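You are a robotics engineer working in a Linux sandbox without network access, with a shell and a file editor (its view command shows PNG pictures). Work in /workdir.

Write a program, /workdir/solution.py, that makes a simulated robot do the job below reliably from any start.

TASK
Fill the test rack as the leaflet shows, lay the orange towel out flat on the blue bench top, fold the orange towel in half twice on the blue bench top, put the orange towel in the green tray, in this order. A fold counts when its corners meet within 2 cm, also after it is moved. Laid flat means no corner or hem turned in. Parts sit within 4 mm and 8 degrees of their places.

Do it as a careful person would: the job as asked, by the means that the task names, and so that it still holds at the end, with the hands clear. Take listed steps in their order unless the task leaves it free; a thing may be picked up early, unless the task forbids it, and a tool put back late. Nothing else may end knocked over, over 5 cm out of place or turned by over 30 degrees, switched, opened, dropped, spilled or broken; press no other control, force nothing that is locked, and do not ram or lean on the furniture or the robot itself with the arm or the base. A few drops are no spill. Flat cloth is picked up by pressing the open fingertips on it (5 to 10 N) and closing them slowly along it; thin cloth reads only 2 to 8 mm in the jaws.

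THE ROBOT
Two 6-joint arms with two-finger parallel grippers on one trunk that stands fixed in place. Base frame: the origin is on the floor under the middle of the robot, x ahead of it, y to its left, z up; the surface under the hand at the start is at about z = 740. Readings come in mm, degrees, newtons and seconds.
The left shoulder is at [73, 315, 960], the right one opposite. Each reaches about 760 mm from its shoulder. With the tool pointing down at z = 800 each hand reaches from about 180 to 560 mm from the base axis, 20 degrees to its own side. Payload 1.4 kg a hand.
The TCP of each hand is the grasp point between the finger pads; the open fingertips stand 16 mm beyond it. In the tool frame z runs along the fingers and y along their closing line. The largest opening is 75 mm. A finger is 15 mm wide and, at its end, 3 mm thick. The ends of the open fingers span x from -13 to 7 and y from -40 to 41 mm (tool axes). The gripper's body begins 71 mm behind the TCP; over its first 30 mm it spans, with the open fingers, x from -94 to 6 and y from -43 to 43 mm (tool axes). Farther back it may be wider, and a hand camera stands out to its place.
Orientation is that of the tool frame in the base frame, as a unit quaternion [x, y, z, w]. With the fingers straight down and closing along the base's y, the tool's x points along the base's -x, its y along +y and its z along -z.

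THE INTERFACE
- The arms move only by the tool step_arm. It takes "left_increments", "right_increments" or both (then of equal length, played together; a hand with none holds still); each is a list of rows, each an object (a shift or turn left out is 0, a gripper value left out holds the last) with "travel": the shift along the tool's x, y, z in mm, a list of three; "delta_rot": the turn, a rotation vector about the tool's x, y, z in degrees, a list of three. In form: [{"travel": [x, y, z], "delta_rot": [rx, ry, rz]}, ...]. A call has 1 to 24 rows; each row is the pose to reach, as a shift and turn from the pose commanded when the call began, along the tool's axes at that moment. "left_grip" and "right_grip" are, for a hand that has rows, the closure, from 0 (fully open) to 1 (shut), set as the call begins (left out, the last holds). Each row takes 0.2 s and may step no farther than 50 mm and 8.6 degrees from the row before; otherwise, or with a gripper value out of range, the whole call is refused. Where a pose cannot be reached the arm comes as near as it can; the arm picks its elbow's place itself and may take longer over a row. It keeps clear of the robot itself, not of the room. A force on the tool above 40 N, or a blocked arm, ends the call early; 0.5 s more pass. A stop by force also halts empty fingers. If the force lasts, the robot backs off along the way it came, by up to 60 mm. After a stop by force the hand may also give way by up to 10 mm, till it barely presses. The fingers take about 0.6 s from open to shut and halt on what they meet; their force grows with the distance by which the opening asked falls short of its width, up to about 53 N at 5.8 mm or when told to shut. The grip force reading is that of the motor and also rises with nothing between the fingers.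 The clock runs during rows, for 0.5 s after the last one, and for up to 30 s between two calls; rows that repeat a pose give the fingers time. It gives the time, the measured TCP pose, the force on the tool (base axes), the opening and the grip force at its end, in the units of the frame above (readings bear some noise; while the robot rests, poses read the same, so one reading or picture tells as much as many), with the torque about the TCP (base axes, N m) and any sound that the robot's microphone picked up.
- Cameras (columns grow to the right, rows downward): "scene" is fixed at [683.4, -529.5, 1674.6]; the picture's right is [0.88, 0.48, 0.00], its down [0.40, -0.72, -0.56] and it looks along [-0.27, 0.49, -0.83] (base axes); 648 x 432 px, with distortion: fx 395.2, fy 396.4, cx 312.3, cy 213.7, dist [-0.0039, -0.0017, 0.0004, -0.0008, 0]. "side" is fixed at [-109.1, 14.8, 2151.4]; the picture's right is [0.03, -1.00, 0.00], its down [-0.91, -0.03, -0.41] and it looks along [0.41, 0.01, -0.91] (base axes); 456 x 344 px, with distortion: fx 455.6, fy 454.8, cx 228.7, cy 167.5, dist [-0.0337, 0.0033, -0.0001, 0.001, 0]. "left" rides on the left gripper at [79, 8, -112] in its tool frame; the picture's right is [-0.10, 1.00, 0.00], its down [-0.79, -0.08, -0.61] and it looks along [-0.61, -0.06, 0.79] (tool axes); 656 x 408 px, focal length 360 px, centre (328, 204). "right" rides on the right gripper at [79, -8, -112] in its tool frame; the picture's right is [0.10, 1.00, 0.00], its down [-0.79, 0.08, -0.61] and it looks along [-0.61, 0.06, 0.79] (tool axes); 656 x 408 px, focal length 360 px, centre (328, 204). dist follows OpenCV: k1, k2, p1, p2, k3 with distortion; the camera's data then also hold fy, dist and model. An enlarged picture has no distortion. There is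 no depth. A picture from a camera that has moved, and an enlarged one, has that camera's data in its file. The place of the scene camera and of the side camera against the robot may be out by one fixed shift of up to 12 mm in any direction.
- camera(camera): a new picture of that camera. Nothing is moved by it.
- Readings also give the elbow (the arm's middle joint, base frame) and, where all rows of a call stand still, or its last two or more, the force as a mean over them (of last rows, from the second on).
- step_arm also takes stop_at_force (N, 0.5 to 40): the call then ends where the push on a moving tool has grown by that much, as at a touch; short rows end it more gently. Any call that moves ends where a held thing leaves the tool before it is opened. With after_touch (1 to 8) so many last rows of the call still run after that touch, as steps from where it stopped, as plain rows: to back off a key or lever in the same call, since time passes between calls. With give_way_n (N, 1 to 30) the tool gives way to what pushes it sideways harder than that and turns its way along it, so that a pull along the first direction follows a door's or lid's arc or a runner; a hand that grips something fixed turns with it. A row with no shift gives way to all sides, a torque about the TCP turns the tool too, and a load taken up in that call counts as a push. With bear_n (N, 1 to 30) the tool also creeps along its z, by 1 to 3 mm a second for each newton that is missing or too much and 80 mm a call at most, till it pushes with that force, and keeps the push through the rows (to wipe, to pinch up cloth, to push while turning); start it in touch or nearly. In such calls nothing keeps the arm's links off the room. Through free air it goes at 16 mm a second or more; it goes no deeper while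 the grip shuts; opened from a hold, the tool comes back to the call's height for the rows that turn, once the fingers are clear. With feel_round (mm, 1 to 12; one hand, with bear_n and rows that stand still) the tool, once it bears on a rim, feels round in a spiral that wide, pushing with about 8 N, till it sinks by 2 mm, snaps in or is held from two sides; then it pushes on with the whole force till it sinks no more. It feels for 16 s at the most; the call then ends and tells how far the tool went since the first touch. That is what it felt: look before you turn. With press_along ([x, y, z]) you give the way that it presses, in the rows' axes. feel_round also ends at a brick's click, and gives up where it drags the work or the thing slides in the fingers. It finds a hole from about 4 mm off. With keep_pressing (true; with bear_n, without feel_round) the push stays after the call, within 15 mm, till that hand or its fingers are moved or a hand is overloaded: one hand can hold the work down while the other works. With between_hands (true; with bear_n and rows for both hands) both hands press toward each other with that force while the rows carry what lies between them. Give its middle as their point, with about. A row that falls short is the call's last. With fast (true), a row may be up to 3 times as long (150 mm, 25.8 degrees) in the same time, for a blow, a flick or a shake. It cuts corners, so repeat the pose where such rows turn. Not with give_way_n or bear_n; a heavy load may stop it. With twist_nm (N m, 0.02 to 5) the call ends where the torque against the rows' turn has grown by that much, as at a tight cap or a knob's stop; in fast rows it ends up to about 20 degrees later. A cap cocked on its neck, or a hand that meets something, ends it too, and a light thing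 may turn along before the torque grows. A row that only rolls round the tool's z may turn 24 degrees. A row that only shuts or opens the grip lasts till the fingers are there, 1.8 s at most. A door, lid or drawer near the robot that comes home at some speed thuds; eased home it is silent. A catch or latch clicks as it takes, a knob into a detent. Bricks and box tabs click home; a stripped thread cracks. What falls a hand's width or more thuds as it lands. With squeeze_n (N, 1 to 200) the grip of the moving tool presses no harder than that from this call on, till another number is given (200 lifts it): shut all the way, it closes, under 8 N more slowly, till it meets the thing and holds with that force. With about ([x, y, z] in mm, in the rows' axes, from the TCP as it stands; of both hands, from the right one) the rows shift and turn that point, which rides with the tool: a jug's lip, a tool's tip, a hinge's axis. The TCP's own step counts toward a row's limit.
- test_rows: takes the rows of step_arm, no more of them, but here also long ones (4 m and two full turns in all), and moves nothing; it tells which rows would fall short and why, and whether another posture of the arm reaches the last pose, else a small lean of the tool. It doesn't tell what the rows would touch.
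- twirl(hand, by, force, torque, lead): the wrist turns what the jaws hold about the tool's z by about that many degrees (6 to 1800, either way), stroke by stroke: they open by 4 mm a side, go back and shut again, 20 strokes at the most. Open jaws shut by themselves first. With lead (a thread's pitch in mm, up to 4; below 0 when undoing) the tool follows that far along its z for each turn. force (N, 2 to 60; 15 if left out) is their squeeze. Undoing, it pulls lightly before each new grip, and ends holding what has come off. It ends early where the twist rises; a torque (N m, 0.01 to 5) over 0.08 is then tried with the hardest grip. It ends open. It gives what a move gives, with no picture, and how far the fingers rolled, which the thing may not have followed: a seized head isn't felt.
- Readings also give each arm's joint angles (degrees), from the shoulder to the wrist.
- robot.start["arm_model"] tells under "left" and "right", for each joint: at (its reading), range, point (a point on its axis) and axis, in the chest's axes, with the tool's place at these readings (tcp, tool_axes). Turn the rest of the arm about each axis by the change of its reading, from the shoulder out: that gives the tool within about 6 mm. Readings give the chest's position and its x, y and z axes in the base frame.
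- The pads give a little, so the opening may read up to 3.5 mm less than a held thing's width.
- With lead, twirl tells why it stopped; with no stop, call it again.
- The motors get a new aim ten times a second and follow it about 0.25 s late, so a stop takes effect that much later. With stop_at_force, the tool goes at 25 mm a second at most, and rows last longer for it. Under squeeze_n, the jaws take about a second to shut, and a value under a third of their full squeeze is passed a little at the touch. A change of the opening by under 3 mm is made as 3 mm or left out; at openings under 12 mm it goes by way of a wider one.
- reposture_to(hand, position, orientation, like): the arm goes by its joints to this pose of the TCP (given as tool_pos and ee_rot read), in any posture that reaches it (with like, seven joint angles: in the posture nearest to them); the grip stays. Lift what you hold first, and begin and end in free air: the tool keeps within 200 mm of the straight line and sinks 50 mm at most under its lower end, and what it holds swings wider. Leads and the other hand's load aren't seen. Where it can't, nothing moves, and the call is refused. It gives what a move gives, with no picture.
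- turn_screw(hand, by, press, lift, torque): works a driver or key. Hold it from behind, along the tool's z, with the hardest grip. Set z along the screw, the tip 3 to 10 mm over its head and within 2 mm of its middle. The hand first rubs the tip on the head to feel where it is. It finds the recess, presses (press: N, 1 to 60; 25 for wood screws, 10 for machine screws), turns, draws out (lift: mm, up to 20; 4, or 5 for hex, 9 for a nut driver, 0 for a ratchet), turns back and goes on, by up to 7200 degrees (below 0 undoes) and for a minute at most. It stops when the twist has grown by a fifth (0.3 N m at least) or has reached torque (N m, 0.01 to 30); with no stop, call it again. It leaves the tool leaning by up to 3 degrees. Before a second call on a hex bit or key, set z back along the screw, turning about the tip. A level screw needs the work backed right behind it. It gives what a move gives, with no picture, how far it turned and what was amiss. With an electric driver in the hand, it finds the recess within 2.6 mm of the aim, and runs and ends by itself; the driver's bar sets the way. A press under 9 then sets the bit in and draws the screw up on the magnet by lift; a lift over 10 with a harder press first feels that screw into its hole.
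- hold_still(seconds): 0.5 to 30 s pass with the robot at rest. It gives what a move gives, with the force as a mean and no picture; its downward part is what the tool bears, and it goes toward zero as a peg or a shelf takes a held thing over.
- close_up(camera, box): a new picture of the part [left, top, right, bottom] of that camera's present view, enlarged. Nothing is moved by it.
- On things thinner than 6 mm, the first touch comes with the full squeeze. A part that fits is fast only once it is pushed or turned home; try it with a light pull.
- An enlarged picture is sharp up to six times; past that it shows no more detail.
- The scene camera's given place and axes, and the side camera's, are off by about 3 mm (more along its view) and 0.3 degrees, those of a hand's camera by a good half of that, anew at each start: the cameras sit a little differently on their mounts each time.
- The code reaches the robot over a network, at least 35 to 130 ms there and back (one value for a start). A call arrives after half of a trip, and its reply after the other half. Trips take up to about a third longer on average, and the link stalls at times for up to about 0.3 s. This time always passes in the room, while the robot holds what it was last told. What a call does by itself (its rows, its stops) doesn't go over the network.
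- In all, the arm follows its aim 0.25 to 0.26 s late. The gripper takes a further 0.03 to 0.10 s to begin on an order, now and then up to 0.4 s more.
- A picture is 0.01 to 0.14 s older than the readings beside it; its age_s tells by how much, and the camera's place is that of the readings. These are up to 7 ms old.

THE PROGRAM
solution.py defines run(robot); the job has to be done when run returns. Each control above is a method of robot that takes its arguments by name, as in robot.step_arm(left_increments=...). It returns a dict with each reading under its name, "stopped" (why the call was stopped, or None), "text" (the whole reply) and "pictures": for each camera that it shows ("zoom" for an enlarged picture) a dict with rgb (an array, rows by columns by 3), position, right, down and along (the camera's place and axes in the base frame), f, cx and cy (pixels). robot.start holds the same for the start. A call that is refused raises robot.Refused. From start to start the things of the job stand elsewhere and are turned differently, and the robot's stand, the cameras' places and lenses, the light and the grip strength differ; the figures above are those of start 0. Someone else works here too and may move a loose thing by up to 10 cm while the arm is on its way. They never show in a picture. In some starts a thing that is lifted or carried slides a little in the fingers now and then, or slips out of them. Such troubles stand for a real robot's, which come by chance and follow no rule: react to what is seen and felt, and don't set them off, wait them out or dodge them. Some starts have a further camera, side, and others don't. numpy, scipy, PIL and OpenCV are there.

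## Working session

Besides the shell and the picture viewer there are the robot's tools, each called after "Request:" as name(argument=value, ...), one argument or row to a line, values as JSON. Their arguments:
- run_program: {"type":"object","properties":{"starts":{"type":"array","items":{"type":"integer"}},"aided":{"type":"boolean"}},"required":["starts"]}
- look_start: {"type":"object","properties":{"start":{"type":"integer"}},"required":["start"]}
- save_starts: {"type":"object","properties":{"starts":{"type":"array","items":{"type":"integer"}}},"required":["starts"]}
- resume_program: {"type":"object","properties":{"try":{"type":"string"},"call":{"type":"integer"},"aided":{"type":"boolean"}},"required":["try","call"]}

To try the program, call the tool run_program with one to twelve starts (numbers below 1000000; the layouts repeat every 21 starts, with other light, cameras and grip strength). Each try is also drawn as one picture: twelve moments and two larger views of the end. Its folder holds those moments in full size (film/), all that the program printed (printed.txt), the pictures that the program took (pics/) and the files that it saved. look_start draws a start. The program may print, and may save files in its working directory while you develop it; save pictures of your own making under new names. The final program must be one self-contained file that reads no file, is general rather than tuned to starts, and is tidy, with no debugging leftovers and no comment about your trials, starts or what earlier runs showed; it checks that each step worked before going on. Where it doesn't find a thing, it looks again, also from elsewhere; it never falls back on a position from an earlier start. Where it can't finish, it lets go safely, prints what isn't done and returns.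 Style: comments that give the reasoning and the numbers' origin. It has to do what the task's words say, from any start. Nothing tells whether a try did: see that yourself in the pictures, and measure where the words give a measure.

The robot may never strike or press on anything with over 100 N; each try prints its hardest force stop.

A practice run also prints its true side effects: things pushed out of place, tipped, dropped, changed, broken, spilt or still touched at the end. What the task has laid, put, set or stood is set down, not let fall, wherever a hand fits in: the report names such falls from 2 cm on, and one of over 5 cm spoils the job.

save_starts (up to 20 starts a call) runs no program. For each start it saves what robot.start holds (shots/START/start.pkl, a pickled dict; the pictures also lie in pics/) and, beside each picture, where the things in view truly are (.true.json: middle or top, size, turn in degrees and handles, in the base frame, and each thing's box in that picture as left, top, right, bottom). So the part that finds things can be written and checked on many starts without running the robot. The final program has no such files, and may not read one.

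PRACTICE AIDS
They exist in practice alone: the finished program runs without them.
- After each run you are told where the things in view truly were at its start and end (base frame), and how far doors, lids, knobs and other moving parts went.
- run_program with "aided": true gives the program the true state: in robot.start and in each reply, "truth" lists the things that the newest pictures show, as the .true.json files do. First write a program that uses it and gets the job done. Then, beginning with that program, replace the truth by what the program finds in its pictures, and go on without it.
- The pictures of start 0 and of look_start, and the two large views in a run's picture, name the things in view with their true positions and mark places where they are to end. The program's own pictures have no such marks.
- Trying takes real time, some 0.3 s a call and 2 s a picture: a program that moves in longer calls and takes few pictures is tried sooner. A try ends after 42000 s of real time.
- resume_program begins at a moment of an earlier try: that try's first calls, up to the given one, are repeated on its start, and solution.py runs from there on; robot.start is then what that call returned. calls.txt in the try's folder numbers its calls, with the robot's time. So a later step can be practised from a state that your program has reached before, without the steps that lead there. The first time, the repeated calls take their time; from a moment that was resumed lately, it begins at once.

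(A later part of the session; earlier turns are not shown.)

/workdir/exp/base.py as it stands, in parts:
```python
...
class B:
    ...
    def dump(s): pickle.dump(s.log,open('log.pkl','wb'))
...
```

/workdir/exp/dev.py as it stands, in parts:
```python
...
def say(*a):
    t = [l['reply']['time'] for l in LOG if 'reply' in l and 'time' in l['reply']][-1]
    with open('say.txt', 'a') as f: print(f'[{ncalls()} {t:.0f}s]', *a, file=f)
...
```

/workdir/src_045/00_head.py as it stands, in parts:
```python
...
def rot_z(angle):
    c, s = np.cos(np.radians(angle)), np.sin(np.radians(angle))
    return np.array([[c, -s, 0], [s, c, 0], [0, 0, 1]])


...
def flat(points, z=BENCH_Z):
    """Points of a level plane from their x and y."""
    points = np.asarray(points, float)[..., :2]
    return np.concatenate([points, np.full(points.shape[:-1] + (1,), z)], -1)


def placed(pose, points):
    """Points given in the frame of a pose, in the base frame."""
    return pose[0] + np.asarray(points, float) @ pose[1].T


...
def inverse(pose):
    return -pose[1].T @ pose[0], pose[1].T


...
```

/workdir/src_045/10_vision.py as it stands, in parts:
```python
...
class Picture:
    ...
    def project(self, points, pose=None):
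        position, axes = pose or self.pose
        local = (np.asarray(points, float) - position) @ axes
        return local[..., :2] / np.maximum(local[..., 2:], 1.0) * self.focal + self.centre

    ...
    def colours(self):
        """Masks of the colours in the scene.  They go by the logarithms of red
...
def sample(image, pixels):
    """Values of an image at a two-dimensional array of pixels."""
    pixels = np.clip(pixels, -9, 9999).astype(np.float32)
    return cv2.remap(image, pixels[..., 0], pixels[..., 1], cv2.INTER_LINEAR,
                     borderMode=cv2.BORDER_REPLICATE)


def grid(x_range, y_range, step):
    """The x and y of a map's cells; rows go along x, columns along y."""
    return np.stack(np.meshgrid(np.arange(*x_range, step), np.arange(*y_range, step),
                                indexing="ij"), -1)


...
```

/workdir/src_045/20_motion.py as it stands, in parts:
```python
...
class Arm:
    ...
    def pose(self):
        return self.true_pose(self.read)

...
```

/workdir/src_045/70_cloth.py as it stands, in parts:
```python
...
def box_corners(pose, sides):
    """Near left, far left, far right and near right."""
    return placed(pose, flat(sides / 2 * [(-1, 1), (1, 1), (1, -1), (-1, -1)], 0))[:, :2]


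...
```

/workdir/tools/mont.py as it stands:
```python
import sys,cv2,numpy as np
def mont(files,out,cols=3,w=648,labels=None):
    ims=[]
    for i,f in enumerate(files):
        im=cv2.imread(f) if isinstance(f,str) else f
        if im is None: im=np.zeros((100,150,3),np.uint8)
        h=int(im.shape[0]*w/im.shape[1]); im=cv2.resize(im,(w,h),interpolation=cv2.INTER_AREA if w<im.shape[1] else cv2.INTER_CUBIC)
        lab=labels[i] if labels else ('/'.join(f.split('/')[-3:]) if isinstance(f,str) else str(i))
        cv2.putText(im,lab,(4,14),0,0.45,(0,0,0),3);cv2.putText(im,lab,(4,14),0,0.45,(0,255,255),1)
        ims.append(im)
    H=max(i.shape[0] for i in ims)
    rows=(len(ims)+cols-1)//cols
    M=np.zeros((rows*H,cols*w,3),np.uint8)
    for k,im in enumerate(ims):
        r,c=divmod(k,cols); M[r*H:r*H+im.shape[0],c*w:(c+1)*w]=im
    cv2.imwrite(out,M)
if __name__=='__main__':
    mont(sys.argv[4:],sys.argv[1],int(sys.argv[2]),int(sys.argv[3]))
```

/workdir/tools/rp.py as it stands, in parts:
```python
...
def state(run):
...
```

```bash
cd /workdir; for s in 150 151 152 153 154 155 156 157 158 159 160 161; do echo "== $s"; awk '/RECT fold1/{print; exit} {print}' runs/045_start$s/say.txt | grep -E "OPEN|REFINE|SMOOTH|TROUBLE|RECT|sides" | sed -E 's/^\[[0-9]+ ([0-9]+)s\]/\1/' | awk '/ sides /{sd=$0; sub(/^[0-9]+ sides/,"",sd); next} /RECT flat/{match($0,/area.*/); r=substr($0,RSTART); printf " {%s}\n", r; next} /RECT fold1/{print "  last sides" sd; print; next} /TROUBLE/{printf " !%s", substr($0,12,38); next} {printf "%s %s", $1, $2}' | cut -c1-150; done
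```

```text
== 150
176 OPEN {area 0.884 open 0.88 true [394 228 351 274]}
295 SMOOTH {area 1.035 open 1.0 true [399 277 396 278]}
  last sides 1.035 [ 0.2  0.9 -2.   1.3]
418 RECT fold1 [364.3 101.6] -1 [155. 406.] area 0.528 open 0.52 top-bottom [[-11, 2, 6], [-8, 6, 7]]
== 151
165 OPEN ! the hem that lies open ends at neithe {area 0.613 open 0.59 true [374 268 361 268]}
270 OPEN {area 0.964 open 0.94 true [377 271 397 259]}
388 SMOOTH {area 1.039 open 1.0 true [398 277 398 278]}
  last sides 1.039 [-0.   2.   2.1  0.2]
493 RECT fold1 [434.  100.3] -1 [159.7 407.3] area 0.535 open 0.52 top-bottom [[-11, 9, 5], [-5, 9, 7]]
== 152
176 OPEN {area 0.701 open 0.67 true [384  95 326 250]}
331 REFINE {area 0.76 open 0.73 true [392  94 345 259]}
396 REFINE {area 0.803 open 0.78 true [393 119 360 224]}
464 OPEN {area 0.985 open 0.98 true [385 272 398 271]}
597 SMOOTH {area 1.04 open 1.0 true [399 277 399 278]}
  last sides 1.04 [ 3.3 -5.1  1.4 -0.5]
712 RECT fold1 [376.9  95.1] -1 [151.7 409.8] area 0.532 open 0.52 top-bottom [[-9, 6, 6], [-11, 5, 5]]
== 153
179 OPEN ! the hem that lies open ends at neithe {area 0.607 open 0.59 true [372 229 348 275]}
297 OPEN {area 0.807 open 0.82 true [374 235 393 228]}
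420 SMOOTH {area 1.029 open 1.0 true [398 275 397 278]}
  last sides 1.029 [ 0.8  4.8 -4.   1.5]
544 RECT fold1 [434.8  97. ] -1 [156.  420.8] area 0.544 open 0.54 top-bottom [[2, 25, 3], [28, -22, 0]]
== 154
174 OPEN {area 0.872 open 0.86 true [365 273 329 242]}
320 SMOOTH {area 0.915 open 0.91 true [396 272 334 247]}
370 SMOOTH {area 0.925 open 0.91 true [396 273 344 246]}
421 OPEN ! the hem that lies open ends at neithe {area 0.606 open 0.58 true [370 268 382 233]}
566 REFINE ! the right hand has caught more than a {area 0.603 open 0.58 true [375 262 378 223]}
631 OPEN ! the hem that lies open ends at neithe {area 0.541 open 0.53 true [367 230 363 219]}
 ! the towel does not come to lie flat ! the time is up
== 155
176 OPEN {area 0.88 open 0.86 true [355 165 380 275]}
313 SMOOTH {area 1.042 open 1.0 true [399 278 398 277]}
  last sides 1.042 [ 2.4 -2.7  2.5  4. ]
432 RECT fold1 [428.9  95.4] -1 [155.3 410.3] area 0.543 open 0.52 top-bottom [[-11, 5, 7], [-13, 7, 1]]
== 156
184 OPEN {area 0.833 open 0.83 true [379 274 332 226]}
303 SMOOTH {area 0.981 open 0.98 true [396 277 335 266]}
349 SMOOTH {area 0.989 open 1.0 true [396 277 342 264]}
395 REFINE {area 0.871 open 0.87 true [378 223 374 238]}
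456 SMOOTH {area 1.015 open 1.0 true [398 278 381 261]}
519 SMOOTH {area 1.028 open 1.0 true [398 278 382 261]}
  last sides 1.028 [17.4  1.5  1.2 -4.8]
626 RECT fold1 [419.6  99.5] -1 [165.4 405.5] area 0.556 open 0.56 top-bottom [[-57, -9, 0], [-12, -8, 2]]
== 157
182 OPEN {area 0.931 open 0.92 true [397 256 369 266]}
307 SMOOTH {area 1.038 open 1.0 true [399 278 396 277]}
  last sides 1.038 [ 2. -0. -2. -0.]
419 RECT fold1 [358.8  99.1] -3 [153.9 411.2] area 0.534 open 0.51 top-bottom [[-12, 4, 9], [-11, 7, 4]]
== 158
172 OPEN ! the hem that lies open ends at neithe {area 0.613 open 0.58 true [373 226 370 274]}
284 REFINE {area 0.948 open 0.92 true [394 273 339 270]}
364 SMOOTH {area 1.038 open 1.0 true [397 277 398 278]}
  last sides 1.038 [ 2.4  3.3 -2.  -1.5]
471 RECT fold1 [387.5  94.2] 0 [160.1 408.6] area 0.549 open 0.52 top-bottom [[-13, 5, 10], [-16, 5, 3]]
== 159
176 OPEN {area 0.986 open 0.97 true [395 261 384 271]}
401 SMOOTH {area 1.035 open 1.0 true [398 279 399 278]}
  last sides 1.035 [-2.6  4.7 -1.8 -1.5]
506 RECT fold1 [425.   98.4] -1 [153.2 427.5] area 0.545 open 0.53 top-bottom [[25, -26, 6], [11, 28, 1]]
== 160
212 OPEN {area 0.939 open 0.93 true [396 274 337 274]}
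352 SMOOTH {area 1.029 open 1.0 true [397 277 395 276]}
  last sides 1.029 [2.  0.6 5.1 3.1]
463 RECT fold1 [362.4 225.9] 0 [154.2 401.7] area 0.52 open 0.51 top-bottom [[-9, 2, 6], [-13, 6, 4]]
== 161
162 OPEN ! the hem that lies open ends at neithe {area 0.6 open 0.27 true [124  84 211 108]}
269 OPEN ! the hem that lies open ends at neithe {area 0.43 open 0.27 true [124  84 211 108]}
366 REFINE ! the left hand has caught more than a  {area 0.427 open 0.27 true [124  84 211 108]}
397 OPEN ! the hem that lies open ends at neithe {area 0.48 open 0.27 true [124  84 211 108]}
504 OPEN ! the towel has not unfolded as it hung {area 0.253 open 0.27 true [124  84 211 108]}
571 OPEN ! the hem that lies open ends at neithe {area 0.465 open 0.27 true [124  84 211 108]}
677 OPEN ! the towel has not unfolded as it hung {area 0.31 open 0.27 true [124  84 211 108]}
 ! the towel does not come to lie flat ! the time is up
```

```bash
cd /workdir/tools; python lm.py 045_start161 /workdir/v/p.png 4 400 'snap-flat' | tail -1; grep -E "cone|tips" ../runs/045_start161/say.txt | cut -c1-200; cat lm.py | head -30 | cut -c1-200; cat rp.py | cut -c1-200
```

```text
[95 198s] cone 330
[117 237s] tips [([552, 398], 54, 1.0), ([564, -26], 373, 1.0), ([350, 268], 204, 1.0)]
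[150 305s] cone 328
[169 339s] tips [([548, 326], 8, 1.0), ([608, -16], 348, 0.74), ([374, 286], 170, 1.0), ([534, -36], 362, 0.96)]
[220 440s] cone 348
[241 477s] tips [([532, 376], 14, 1.0), ([544, -62], 426, 0.58), ([452, 72], 305, 0.24), ([398, 266], 172, 0.98), ([590, -36], 404, 1.0)]
[270 541s] cone 185
[302 613s] cone 308
[324 651s] tips [([554, 368], 17, 1.0), ([494, 292], 82, 1.0), ([532, -50], 412, 0.56), ([582, 342], 48, 1.0)]
[359 726s] cone 287
# lm.py run out cols w regex [first last]: montage of logged pictures, tagged by the note that follows
import sys,re; sys.path.insert(0,'/workdir/tools')
from lg import *
from mont import mont
def pics(L):
    n=-1; out=[]
    for i,l in enumerate(L):
        if 'reply' in l: n+=1
        if l.get('call') in('camera','close_up') and 'reply' in l:
            nx=L[i+1] if i+1<len(L) else {}
            out.append(dict(n=n,cam=l['args']['camera'],tag=nx.get('note',''),note=nx,data=list(l['reply']['pictures'].values())[0],truth=l['reply'].get('truth')))
    return out
if __name__=='__main__':
    P=[]
    for run in sys.argv[1].split(','):
        lo,hi=(int(sys.argv[6]),int(sys.argv[7])) if len(sys.argv)>6 else (0,10**6)
        P+=[dict(p,run=run[4:]) for p in pics(log(run,load())) if re.search(sys.argv[5],p['tag']+':'+p['cam']) and lo<=p['n']<=hi]
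    mont([p['data']['rgb'][:,:,::-1].copy() for p in P],sys.argv[2],int(sys.argv[3]),int(sys.argv[4]),[f"{p['run']} {p['n']} {p['tag']}:{p['cam']}" for p in P])
# rp.py: replay helpers. state(run) -> S, L, rig (calibrated as in the run)
import sys,time; sys.path.insert(0,'/workdir/tools')
from lm import *
import cv2
def state(run):
    S=load(); L=log(run,S); rig=S.Rig(Replay(L))
    errs=[l for l in open(f'/workdir/runs/{run}/say.txt') if '] rack [' in l][0]
    v=[np.array(x.split(),float) for x in re.findall(r'\[([^\]]*)\]',errs)[1:]]
    for a,x in zip(rig.arms.values(),v[1:]): a.set_errors(x)
    P=pics(L); w={'left':75,'right':75}; k=0
    for l in L:
        if 'reply' in l and 'left_grip_width' in l['reply']: w={h:l['reply'][h+'_grip_width'] for h in w}; last=l['reply']
        if l.get('call') in('camera','close_up') and 'reply' in l: P[k]['w']=w; P[k]['last']=last; k+=1
    def pic(p):
        [a.take(p["last"]) for a in rig.arms.values()]; return rig.place_picture(S.Picture(p['cam'],p['data']))
    for p in P:
        if p['cam'] not in S.BENCH_TINTS and 'close' not in p['tag'] and p['data']['f']<600: pic(p).colours
    return S,L,rig,P,pic,v[0]
```

View /workdir/v/p.png

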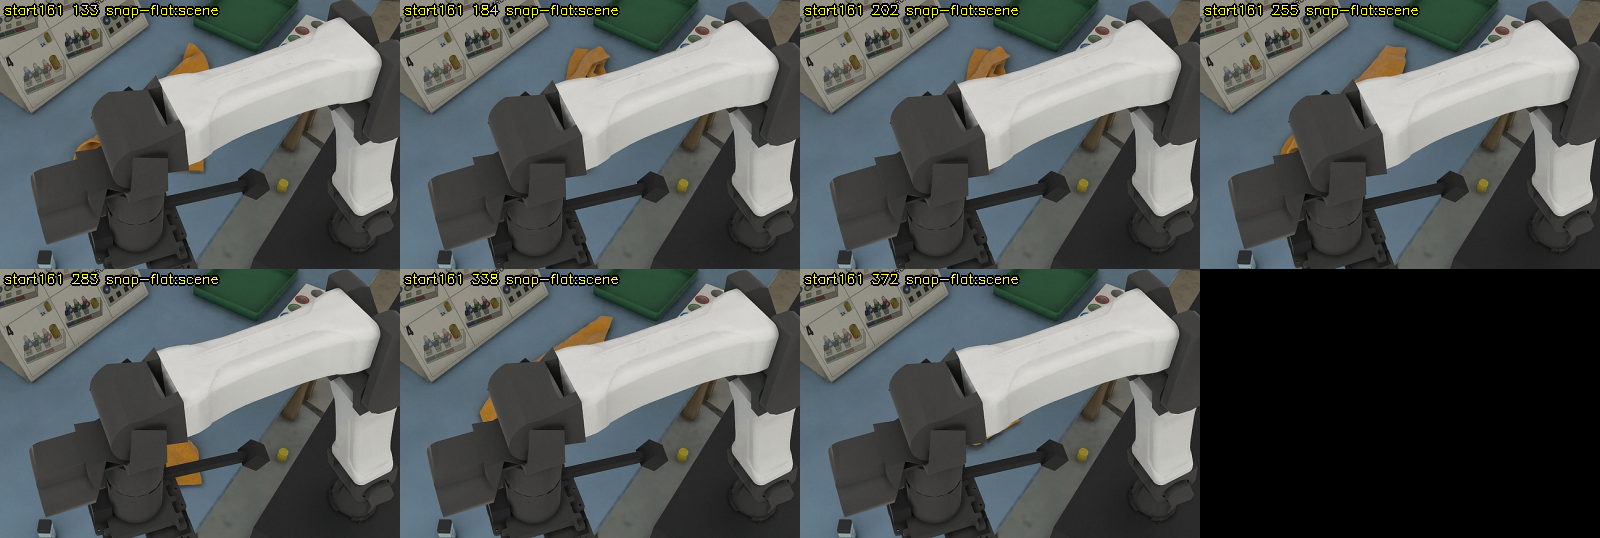

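```bash
cd /workdir/tools; python lm.py 045_start161 /workdir/v/p.png 5 330 'snap-(hang|laid)' | tail -1; grep -E "\] pinch" ../runs/045_start161/say.txt | cut -c1-120; grep -h "cone" ../runs/04[15]_start*/say.txt | awk '{printf "%s ", $4}'
```

```text
[85 176s] pinch left corner 3 33 inset 34 open 56 in -59 yaw -59 lean 0 w 4.2 True
[102 213s] pinch right corner 2 157 inset 34 open 56 in 147 yaw 97 lean 40 w 4.0 True
[139 282s] pinch left corner 2 232 inset 34 open 56 in -12 yaw -12 lean 0 w 4.2 True
[155 317s] pinch right corner 2 211 inset 34 open 56 in 85 yaw 85 lean 24 w 10.4 True
[190 380s] pinch left corner 2 210 inset 34 open 56 in -21 yaw -21 lean 0 w 7.2 True
[209 415s] pinch left corner 0 73 inset 34 open 56 in -121 yaw -111 lean 0 w 6.4 True
[225 452s] pinch right corner 2 235 inset 34 open 56 in 71 yaw 71 lean 24 w 6.2 True
[260 517s] pinch left corner 2 240 inset 34 open 56 in 11 yaw 11 lean 8 w 4.2 True
[289 585s] pinch left corner 3 226 inset 34 open 56 in -3 yaw -3 lean 0 w 5.2 True
[307 625s] pinch right corner 2 141 inset 34 open 56 in 83 yaw 73 lean 40 w 4.2 True
[344 691s] pinch left corner 2 86 inset 34 open 56 in -15 yaw -15 lean 8 w 55.8 False
[349 701s] pinch left corner 2 81 inset 42 open 56 in -22 yaw -22 lean 8 w 4.0 True
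383 388 352 351 327 345 358 375 418 365 407 382 322 289 350 389 373 210 353 325 283 390 378 373 367 249 323 405 377 357 311 359 356 326 315 428 345 319 366 346 387 350 384 325 339 363 329 380 380 375 242 389 352 337 330 378 357 402 330 328 348 185 308 287 
```

View /workdir/v/p.png

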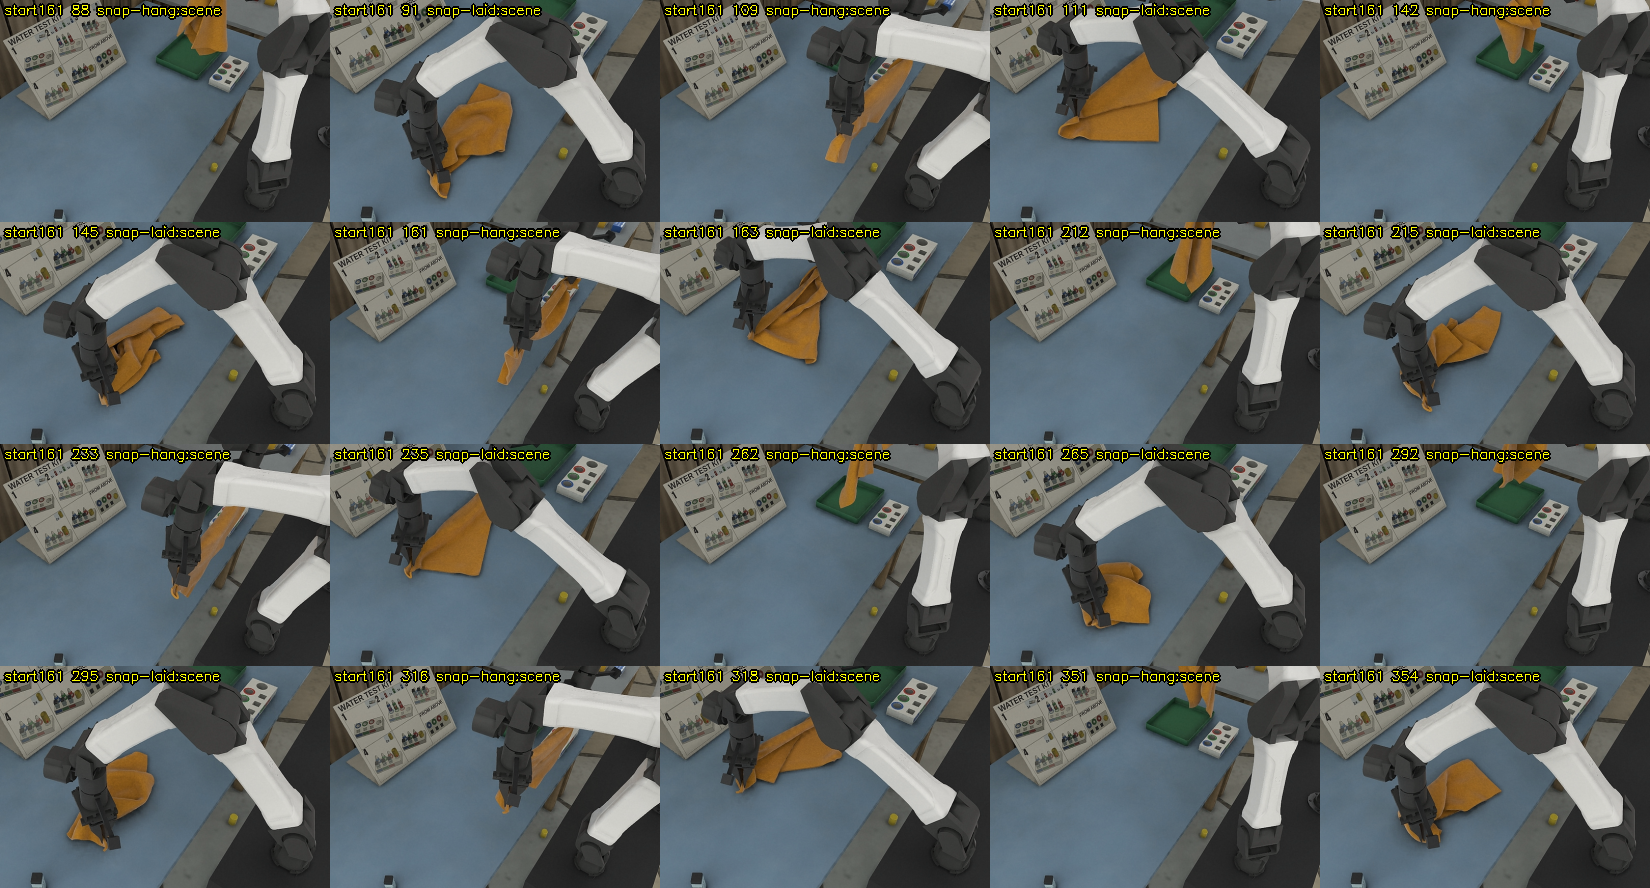

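```bash
cd /workdir/tools; cat > n1.py <<'EOF'
from rp import *
import glob,pickle
out=[]
for d in sorted(glob.glob('/workdir/runs/04[15]_start*')):
    run=d.split('/')[-1]
    if 'RECT fold2' not in open(d+'/say.txt').read(): continue
    S,L,rig,P,pic,r=state(run)
    rects=re.findall(r'snap fold2 (\[\[.*\]\]).*\n.*RECT fold2 \[(.*?)\] (-?\d+) \[(.*?)\]',open(d+'/say.txt').read())
    for p,q in zip([p for p in P if p['tag']=='peek-fold2'],rects):
        c=np.array(eval(q[0]),float); c=c[np.argsort(c[:,2])]; box=(S.flat(np.array(q[1].split(),float)),S.rot_z(float(q[2]))); sides=np.array(q[3].split(),float)
        corner=(S.flat(S.box_corners(box,sides)[0]),box[1]); k=pic(p)
        G=S.placed(corner,S.flat(S.grid((-20,70),(-70,20),0.5),20)); px=k.project(G)
        rgb=np.dstack([S.sample(np.float32(k.rgb[...,i]),px) for i in range(3)]); o=S.sample(k.colours['orange'],px)
        out.append(dict(run=run[-3:],rgb=rgb,o=o,c=S.placed(S.inverse(corner),c),cam=S.placed(S.inverse(corner),k.pose[0] if hasattr(k,'pose') else k.position)))
pickle.dump(out,open('/tmp/peeks.pkl','wb'))
ims=[]
for q in out:
    im=cv2.resize(np.uint8(np.clip(q['rgb'][...,::-1],0,255)),None,fx=1.7,fy=1.7,interpolation=cv2.INTER_CUBIC)
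    for c,col in zip(q['c'],((255,0,0),(0,255,0),(255,255,255),(0,0,255))):
        cam=q['cam']; p=cam+(c-cam)*(cam[2]-20)/(cam[2]-c[2]); cv2.circle(im,(int((p[1]+70)*3.4),int((p[0]+20)*3.4)),2,col,-1)
    ims.append(im)
mont(ims,'/workdir/v/p.png',5,306,[q['run'] for q in out]); print([np.int32(q['cam']).tolist() for q in out])
EOF
python n1.py; grep -n "class Picture" -A48 ../src/10_vision.py | cut -d- -f2- | head -70; grep -n "def look" -A22 ../src/20_motion.py | cut -d- -f2-
```

```text
[[-48, 60, 217], [-39, 68, 219], [-48, 61, 220], [-49, 59, 217], [-50, 60, 218], [-47, 58, 214], [-54, 58, 218], [-51, 60, 221], [-59, 47, 219], [-45, 60, 216], [-46, 58, 213], [-50, 54, 219], [-49, 57, 217], [-55, 49, 216], [-55, 51, 218], [-53, 55, 218], [-49, 60, 217], [-46, 57, 217], [-46, 61, 218], [-45, 64, 217]]
6:class Picture:
    """A picture without distortion and the pose of its camera (axes: right,
    down, along)."""

    def __init__(self, camera, data):
        self.camera = camera
        self.focal = np.array([data["f"], data.get("fy", data["f"])], float)
        self.centre = np.array([data["cx"], data["cy"]], float)
        self.rgb = np.ascontiguousarray(data["rgb"], np.uint8)
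        if np.any(data.get("dist", 0)):
            matrix = np.diag([*self.focal, 1.0])
            matrix[:2, 2] = self.centre
            self.rgb = cv2.undistort(self.rgb, matrix, np.asarray(data["dist"], float))
        self.size = np.array(self.rgb.shape[1::-1])
        axes = np.array([data["right"], data["down"], data["along"]], float).T
        self.read_pose = np.array(data["position"], float), turn(turn_of(axes))
        self.pose = self.read_pose
        self.hidden = np.zeros(self.rgb.shape[:2], np.uint8)    # by the hand's own parts

    def project(self, points, pose=None):
        position, axes = pose or self.pose
        local = (np.asarray(points, float) - position) @ axes
        return local[..., :2] / np.maximum(local[..., 2:], 1.0) * self.focal + self.centre

    def rays(self, pixels):
        return flat((np.asarray(pixels, float) - self.centre) / self.focal, 1.0) @ self.pose[1].T

    def on_plane(self, pixels, z=BENCH_Z):
        """Where the pixels' rays meet a level plane (far off if they rise)."""
        rays = self.rays(pixels)
        return self.pose[0] + rays * (z - self.pose[0][2]) / np.minimum(rays[..., 2:], -0.02)

    def shows(self, pixels, margin=2):
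        return np.all((pixels >= margin) & (pixels <= self.size - 1 - margin), axis=-1)

    def sees(self, points):
        """Which of a two-dimensional array of points are in plain view."""
        pixels = self.project(points)
        return self.shows(pixels) & (sample(self.hidden, pixels) == 0)

    def pixel_size(self, point):
        return norm(point - self.pose[0]) / self.focal[0]

    def copy(self):
        twin = copy.copy(self)
        twin.hidden = self.hidden.copy()
        return twin

    def hide(self, points, margin, pose=None):
205:    def look(self, camera, points=None):
        """A new picture with its camera's true pose, enlarged to the given
        points if they fill only a part of it."""
        if points is not None:
            if camera in SIDE:
                arm = self.arms[camera]
                whole, arm.view.pose = arm.view, compose(arm.pose, arm.true_mount)
            else:
                whole = self.place_picture(self.fixed[camera])
            pixels = whole.project(points)
            size = np.maximum(np.ptp(pixels, axis=0), whole.size / 6)
            size = whole.size * min((size / whole.size).max(), 1)
            corner = np.clip((pixels.min(0) + pixels.max(0) - size) / 2, 0, whole.size - size)
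            if size[0] < 0.9 * whole.size[0]:
                reply = self.robot.close_up(camera=camera, box=[int(v) for v in (*corner, *(corner + size))])
                return self.place_picture(Picture(camera, reply["pictures"]["zoom"]))
        return self.place_picture(Picture(camera, self.robot.camera(camera=camera)["pictures"][camera]))


# --------------------------------------------------------------- clearance

# The robot's own parts, as far as test_rows keeps the hands off them.
CHEST = np.array([[-75, -445, 815], [160, 445, 860]])   # the plate that carries the arms
```

View /workdir/v/p.png

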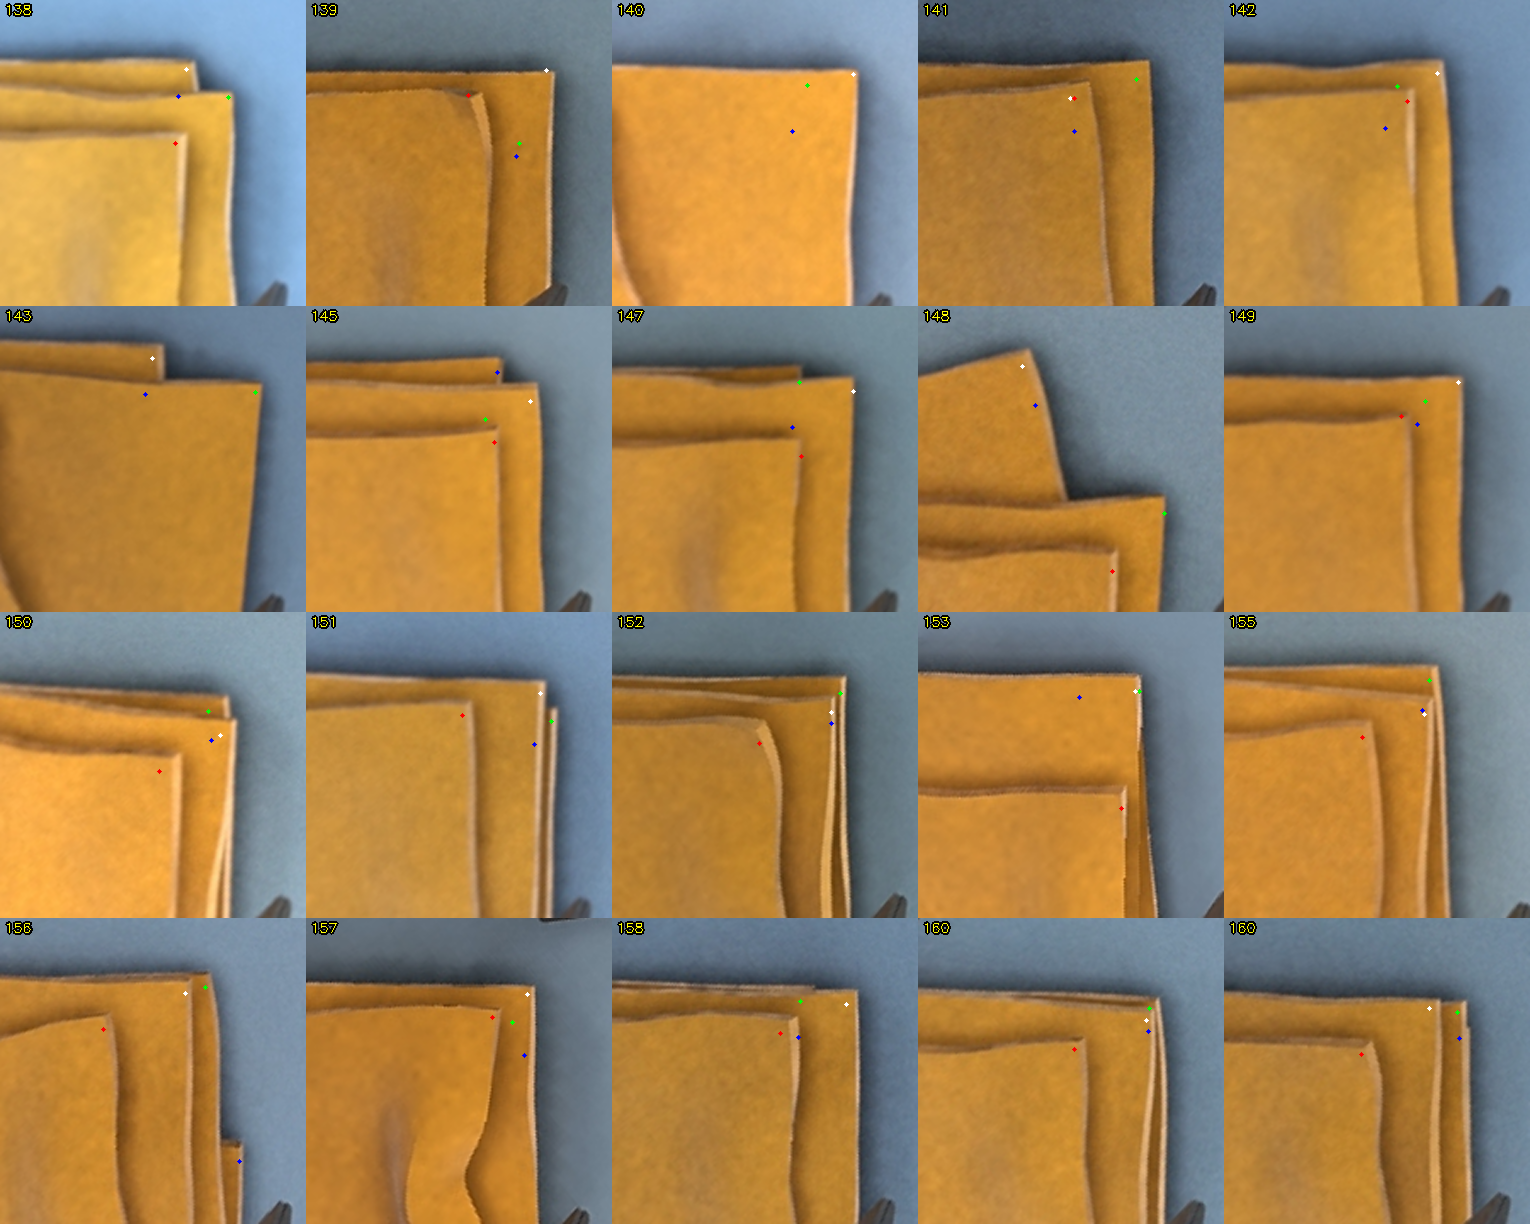

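```bash
cd /workdir; ls; wc -l src/*; cat build.sh; cat src/80_towel.py; cat src/90_run.py
```

```text
__pycache__
build.sh
exp
pics
runs
shots
solution.py
src
src_016
src_017
src_034
src_041
src_043
src_045
start0
tools
v
   171 src/00_head.py
   257 src/10_vision.py
   284 src/20_motion.py
    66 src/30_calibrate.py
   149 src/40_items.py
   360 src/50_bench.py
   279 src/60_rack.py
   400 src/70_cloth.py
   252 src/80_towel.py
   195 src/85_fold.py
    64 src/90_run.py
  2477 total
#!/bin/bash
# build.sh [exp files...] : dev build; build.sh final : final program
cd /workdir
if [ "$1" = final ]; then cat src/*.py | grep -v '# DEV$' > solution.py
else (cat src/*.py | sed 's/^def run(robot)/def main(robot)/'; cat exp/dev.py "$@") > solution.py; fi
python3 -m py_compile solution.py && wc -l solution.py
# ---------------------------------------------------------- spreading it out

X, Y = np.eye(3)[:2]
TIME_LIMIT = 2400.0     # three times what the job takes if nothing goes wrong
THICK = 6.5     # one layer reads up to 5.5 mm in the jaws, two 7 or more


def in_time(bench):
    return bench.rig.reply["time"] < TIME_LIMIT


def work_place(bench):
    """The middle of a free patch of the bench that both hands reach well."""
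    reach = np.max([norm(CELLS + TOWEL / 2 * [1, SIDE[hand]] - shoulder(hand)[:2]) for hand in SIDE], 0)
    score = -0.1 * reach - np.maximum(reach - 635, 0)                   # 635 takes 36 degrees of lean
    score[CELLS[..., 0] - TOWEL[0] / 2 < CHEST[1, 0] + 95] = -np.inf    # room for the hands' cameras
    points = flat(CELLS, BENCH_Z + 10)
    # The hands need most room beside the tall things.
    for distance, wanted in ((CELL * ndimage.distance_transform_edt(bench.top), 35), (bench.leaflet_distance(points), 70),
                             (bench.tray_distance(points), 25), (box_distance(placed(inverse(bench.rack), points), RACK_BOX), 60)):
        gap = ndimage.minimum_filter(distance, np.int32(TOWEL / CELL) + 1)
        score += np.minimum(gap, wanted) + 20 * np.minimum(gap, 10)
    return flat(CELLS.reshape(-1, 2)[score.argmax()])


def held_at(point, height, yaw):
    return touching(flat(point, BENCH_Z + height), tool_axes(yaw))


def abreast(middle, gap, height, yaw):
    """Poses of both hands beside a point; the yaw is that of the right one."""
    return {hand: held_at(middle + side * gap / 2 * Y, height, -side * yaw) for hand, side in SIDE.items()}


def near_any(point, places):
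    return any(norm(point - place[:2]) < 75 for place in places)


def take_tip(bench, outline, worn):
    """Pinch one layer at a tip of the heap with the left hand, and say whether
    that worked.  Tips at which it has failed before come last."""
    def reached(tip):
        tip, inward = outline.tip(tip)
        return plan_touch(bench, "left", flat(tip + 34 * inward, BENCH_Z + LAYER), heading(inward), 56) is not None

    tips = list(itertools.islice(filter(reached, outline.tips()), 3))
    for tip in sorted(tips, key=lambda tip: (near_any(tip, worn), tip[0] - tip[1])):
        with contextlib.suppress(Trouble):
            for tries in (((34, 56), (42, 56), (42, 72)), ((30, 44), (30, 50))):    # narrower jaws catch less
                pinch_corner(bench, "left", outline, tip, tries=tries)
                if bench.rig.arms["left"].width < THICK:
                    return True
                let_go(bench, ["left"])
    return False


def take_anywhere(bench, outline, worn):
    """Pinch the heap near one of its ends, its top layer alone if that can be
    done; returns the hand that holds it."""
    spots = [spot for spot in outline.cells[::40] if norm(outline.border - spot).min() > 22]
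    spots.sort(key=lambda spot: 100 * near_any(spot, worn) - norm(spot - outline.cells.mean(0)))
    for hand in SIDE:
        bench.park(OTHER[hand])
        poses = (plan_touch(bench, hand, flat(spot, BENCH_Z + 2 * LAYER), heading(spot - shoulder(hand)[:2]), 66)
                 for spot in spots if norm(spot - shoulder(hand)[:2]) < 600)
        for opening, pose in zip((44, 54, 66), itertools.islice(filter(None, poses), 0, None, 4)):
            bench.travel(hand, look_from(pose), MAX_OPENING)
            if pinch(bench, {hand: pose}, opening):
                return hand
    raise Trouble("neither hand gets hold of the towel")


def open_up(bench, place, outline, worn):
    """Take hold of the two corners of a long side.

    Hung by one corner, its lowest point is the opposite one.  Stretched between
    the two, it hangs in two flaps that end in the other corners."""
    left, right = bench.rig.arms.values()
    bench.park("right")
    by_tip = take_tip(bench, outline, worn)
    if not by_tip and take_anywhere(bench, outline, worn) == "right":
        ends = {"right": held_at(place, 40, 30)}
        hang(bench, ends, Y, 300, 110)
        draw_out(bench, ends, Y, 300, 110)
        raise Trouble("the towel lay beyond the left hand's reach")
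    length = norm(TOWEL) - 25 if by_tip else TOWEL[1] - 25
    beyond = 110 + 0.4 * max(place[1] - 75, 0)      # how far right it starts, for the right hand to reach its end
    ends = {"left": held_at(place + [-20, length - beyond, 0], 25, -30)}
    hang(bench, ends, Y, length, length + 30)
    draw_out(bench, ends, Y, length, length + 30)
    if not by_tip:
        raise Trouble("no corner of the towel lay free")
    outline = see_towel(bench, ["right"])
    distances = norm(outline.border - fingertips_of(left.pose)[:2])
    say("cone", round(distances.max()))  # DEV
    if distances.max() < 300:
        raise Trouble("the towel has not unfolded as it hung")
    pinch_corner(bench, "right", outline, outline.border[distances.argmax()])
    gap = norm(fingertips_of(left.goal) - fingertips_of(right.goal))
    middle = place + [TOWEL[0] / 2 - 20, 35, 0]
    hang(bench, abreast(middle, max(gap - 20, 260), 25, 60), X, 225, 270)
    gap = tighten(bench, norm(TOWEL) - 45)
    draw_out(bench, abreast(middle, gap, 25, 60), X, 225, 270)
    let_go(bench, ["right"])
    # Only the upper flap's corner will do; the upper flap would hang over the other's hem.
    outline, held = see_towel(bench, ["right"]), fingertips_of(left.pose)[:2]
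    tips = [tip for tip in outline.tips() if tip[0] < held[0] - 70 and abs(norm(tip - held) - TOWEL[1] + 45) < 70]
    shares = [outline.hem_share(tip, held, 50) for tip in tips]
    say("tips", [(np.int32(tip).tolist(), round(norm(tip - held)), round(float(outline.hem_share(tip, held, 50)), 2)) for tip in outline.tips()])  # DEV
    if max(shares, default=0) < 0.75:
        raise Trouble("the hem that lies open ends at neither hand")
    pinch_corner(bench, "right", outline, tips[np.argmax(shares)])
    if right.width > THICK:
        raise Trouble("the right hand has caught both flaps")


def open_hem(outline, last_way):
    """The left and right corner of the best long hem that lies open across the
    robot's front, and the way from the towel to it; None if there is none.
    The hem that was held last still has its pleats, so the other one is better."""
    best = np.inf, None
    for right, left in itertools.permutations(outline.tips()[:6], 2):
        short = TOWEL[1] - norm(left - right)
        if left[1] - right[1] > 250 and -25 < short < 45 and outline.hem_share(left, right, 0) > 0.85:
            way = X * np.sign((left + right)[0] / 2 - outline.cells[:, 0].mean())
            creases = sum((norm(PLAN[outline.lines] - corner) < 70).sum() for corner in (left, right))
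            cost = abs(short) + 0.1 * creases + 40 * (way @ last_way > 0)
            say("  hem", left, right, round(short), creases, round(cost))  # DEV
            if cost < best[0]:
                best = cost, ({"left": left, "right": right}, way)
    return best[1]


def take_hem(bench, outline, corners, way):
    for hand in SIDE:
        pinch_corner(bench, hand, outline, corners[hand], 180 * (way[0] > 0))
        if outline.share < 0.7 and bench.rig.arms[hand].width > THICK:
            raise Trouble(f"the {hand} hand has caught more than a corner")


def lay_flat(bench, place, way):
    """Lay the towel by the corners of a long side, which end up ahead on the
    way.  Let go 40 mm up, they open out as they sink; lower, their pleats stay."""
    middle, length, yaw = place + (TOWEL[0] / 2 - 35) * way, TOWEL[0] - 25, -45 * way[0]
    hang(bench, abreast(middle, TOWEL[1] - 115, 40, yaw), way, length, length + 40)
    gap = tighten(bench, TOWEL[1] - 20)
    say("lay", round(gap))  # DEV
    draw_out(bench, abreast(middle, gap + 4, 40, yaw), way, length, length + 40)
    let_go(bench, list(SIDE), 60)


def smooth_hem(bench, outline, corners, goals):
    """Press shut fingers on each of a long hem's corners and slide them to their
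    goals, as far as these are within reach.  Unlike a pinch, it leaves no pleat."""
    rig, poses, drags = bench.rig, {}, {}
    for hand, near, goal in zip(SIDE, corners, goals):
        view = outline
        for looks in range(2):
            near, inward = view.tip(near)
            spot = flat(near + 22 * inward, BENCH_Z + LAYER)
            for part in (1, 0.6, 0.3):
                drags[hand] = flat(part * (goal - near), 0)
                poses[hand] = plan_touch(bench, hand, spot, heading(spot - shoulder(hand)), 0, drags[hand])
                if poses[hand] is not None:
                    break
            else:
                raise Trouble(f"the {hand} hand can't get at the towel's corner")
            if not looks:
                view = look_at_spot(bench, hand, poses[hand])
    before = np.array(tw()["own_corners"])  # DEV
    press(bench, poses, PRESS, left_grip=1, right_grip=1)
    start = {hand: arm.pose[0] for hand, arm in rig.arms.items()}  # DEV
    carry(bench, {hand: shifted(arm.goal, drags[hand]) for hand, arm in rig.arms.items()}, step=10, free=False)
    say("drag", [(hand, drags[hand][:2], arm.pose[0] - start[hand], arm.force) for hand, arm in rig.arms.items()])  # DEV
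    carry(bench, {hand: shifted(arm.pose, 60 * UP) for hand, arm in rig.arms.items()}, step=30, free=False)
    snap("smoothed")  # DEV
    say("  moved", np.int32(np.array(tw()["own_corners"]) - before)[:, :2].tolist())  # DEV


def smooth(bench, place, outline):
    """Pull the ridges out of a towel that lies open: by the far hem, then the near one.
    Each corner is sent some 15 mm too far, since the soft arms trail as they drag."""
    corners = outline.corners()
    sides = outline.rectangle()[0][0][1] + (TOWEL[1] / 2 + 15) * np.array([1, -1])
    far = max(place[0] + TOWEL[0] / 2 + 20, corners[1:3, 0].max() + 15)
    near = max(far - TOWEL[0] - 35, place[0] - TOWEL[0] / 2 - 25)
    for x, hem in ((far, corners[[1, 2]]), (near, corners[[0, 3]])):
        smooth_hem(bench, outline, hem, np.stack([[x, x], sides], 1))


def shortfalls(outline):
    """By how much the left, far, right and near side are shorter than the
    towel's; all of their length if it has not four corners."""
    with contextlib.suppress(Trouble):
        corners = outline.corners()
        say("sides", round(outline.share, 3), np.tile(TOWEL, 2) - norm(corners - np.roll(corners, -1, axis=0)))  # DEV
        return np.tile(TOWEL, 2) - norm(corners - np.roll(corners, -1, axis=0))
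    return np.tile(TOWEL, 2)


def lies_open(outline):
    """Whether no more than ridges seem to keep it from lying flat."""
    short = shortfalls(outline)
    return outline.share > 0.75 and short.min() > -20 and short.max() < 125


def lies_flat(outline, lenient=True):
    """Whether it covers its full area and all four sides have their full
    length, short of what low waves and the rounding of the tips take."""
    share, short = (0.95, [22, 32]) if lenient else (0.975, [16, 20])
    return outline.share > share and (abs(shortfalls(outline)) < np.tile(short, 2)).all()


def spread_towel(bench, place, outline):
    """Lay the towel out until it lies flat; returns its outline.  A lay that nearly
    worked is smoothed, or repeated by a hem; otherwise it starts again from a corner."""
    way, worn, hems_left, smoothings_left = 0 * X, [], 0, 1
    DEV["done"] = 0  # DEV
    while in_time(bench):
        before = outline.share
        smoothing = smoothings_left and lies_open(outline)
        hem = open_hem(outline, way) if hems_left and not smoothing else None
        say("SMOOTH" if smoothing else "REFINE" if hem else "OPEN", hem[1] if hem else "")  # DEV
        try:
            if smoothing:
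                smoothings_left -= 1
                smooth(bench, place, outline)
            else:
                smoothings_left = 2
                if hem:
                    way, hems_left = hem[1], hems_left - 1
                    take_hem(bench, outline, *hem)
                else:
                    way, hems_left = 0 * X, 3
                    open_up(bench, place, outline, worn)
                    way, hems_left = -X, 2
                lay_flat(bench, place, way)
                worn = []
        except Trouble as trouble:
            print(f"Trying again: {trouble}.")
            say("TROUBLE", trouble)  # DEV
            worn = put_down(bench, place)
        outline = look_over(bench)
        report(bench, outline, "flat")  # DEV
        if smoothing and outline.share < before + 0.015:
            smoothings_left = 0
        if hem and outline.share < 0.7:
            hems_left = 0
        if lies_flat(outline, lenient=not smoothings_left):
            return outline
    raise Trouble("the towel does not come to lie flat")

# ------------------------------------------------------------------ the job

# Each step with its check; a step starts from the towel's outline and returns the new one.
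TOWEL_STEPS = [("laying the towel flat", spread_towel, lambda bench, outline: lies_flat(outline)),
               ("the first fold", fold_lengthwise, is_strip),
               ("the second fold", fold_across, is_packet),
               ("putting the towel in the tray", move_packet, is_in_tray)]


def do_towel(bench, undone):
    """Go through the towel's steps.  One that fails is repeated if the towel still
    lies as it did before; otherwise the towel is laid out anew."""
    see_tray(bench)
    place, outline = work_place(bench), look_over(bench)
    say("place", place)  # DEV
    done = repeats = 0
    while done < len(TOWEL_STEPS):
        undone[:] = [name for name, _, _ in TOWEL_STEPS[done:]]
        if not in_time(bench):
            raise Trouble("the time is up")
        name, step, check = TOWEL_STEPS[done]
        DEV.update(mid=place + 60 * UP, **choose(done))  # DEV
        say("STEP", name)  # DEV
        try:
            outline = step(bench, place, outline)
            report_step(bench, outline, done, place)  # DEV
            if not check(bench, outline):
                raise Trouble(f"{name} has not worked")
            done, repeats = done + 1, 0
        except Trouble as trouble:
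            print(f"Trying again: {trouble}.")
            say("TROUBLE", trouble)  # DEV
            put_down(bench, place)
            outline, repeats = look_over(bench, 2 ** max(done - 1, 0)), repeats + 1
            if done and (repeats > 3 or not TOWEL_STEPS[done - 1][2](bench, outline)):
                done = repeats = 0
    undone.clear()


def run(robot):
    bench, undone = Bench(Rig(robot)), ["filling the rack"] + [name for name, _, _ in TOWEL_STEPS]
    DEV.update(rig=bench.rig, t0=time.time(), bench=bench)  # DEV
    try:
        bench.get_ready()
        say("rack", bench.rack[0], *[arm.errors for arm in bench.rig.arms.values()])  # DEV
        fill_rack(bench)
        undone.pop(0)
        keep("racked")  # DEV
        do_towel(bench, undone)
        undone.append("checking the rack")
        bench.review_rack()
        if len(bench.racked) < len(STEPS):
            fill_rack(bench)
        undone.clear()
    except Trouble as trouble:
        print(f"Giving up: {trouble}.  Not done: {', '.join(undone)}.")
        say("GIVE UP", trouble)  # DEV
        with contextlib.suppress(Trouble):
            free_hands(bench)
    for hand in SIDE:
        with contextlib.suppress(Trouble):
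            bench.park(hand)
    say("END", undone)  # DEV
    return bench  # DEV
```

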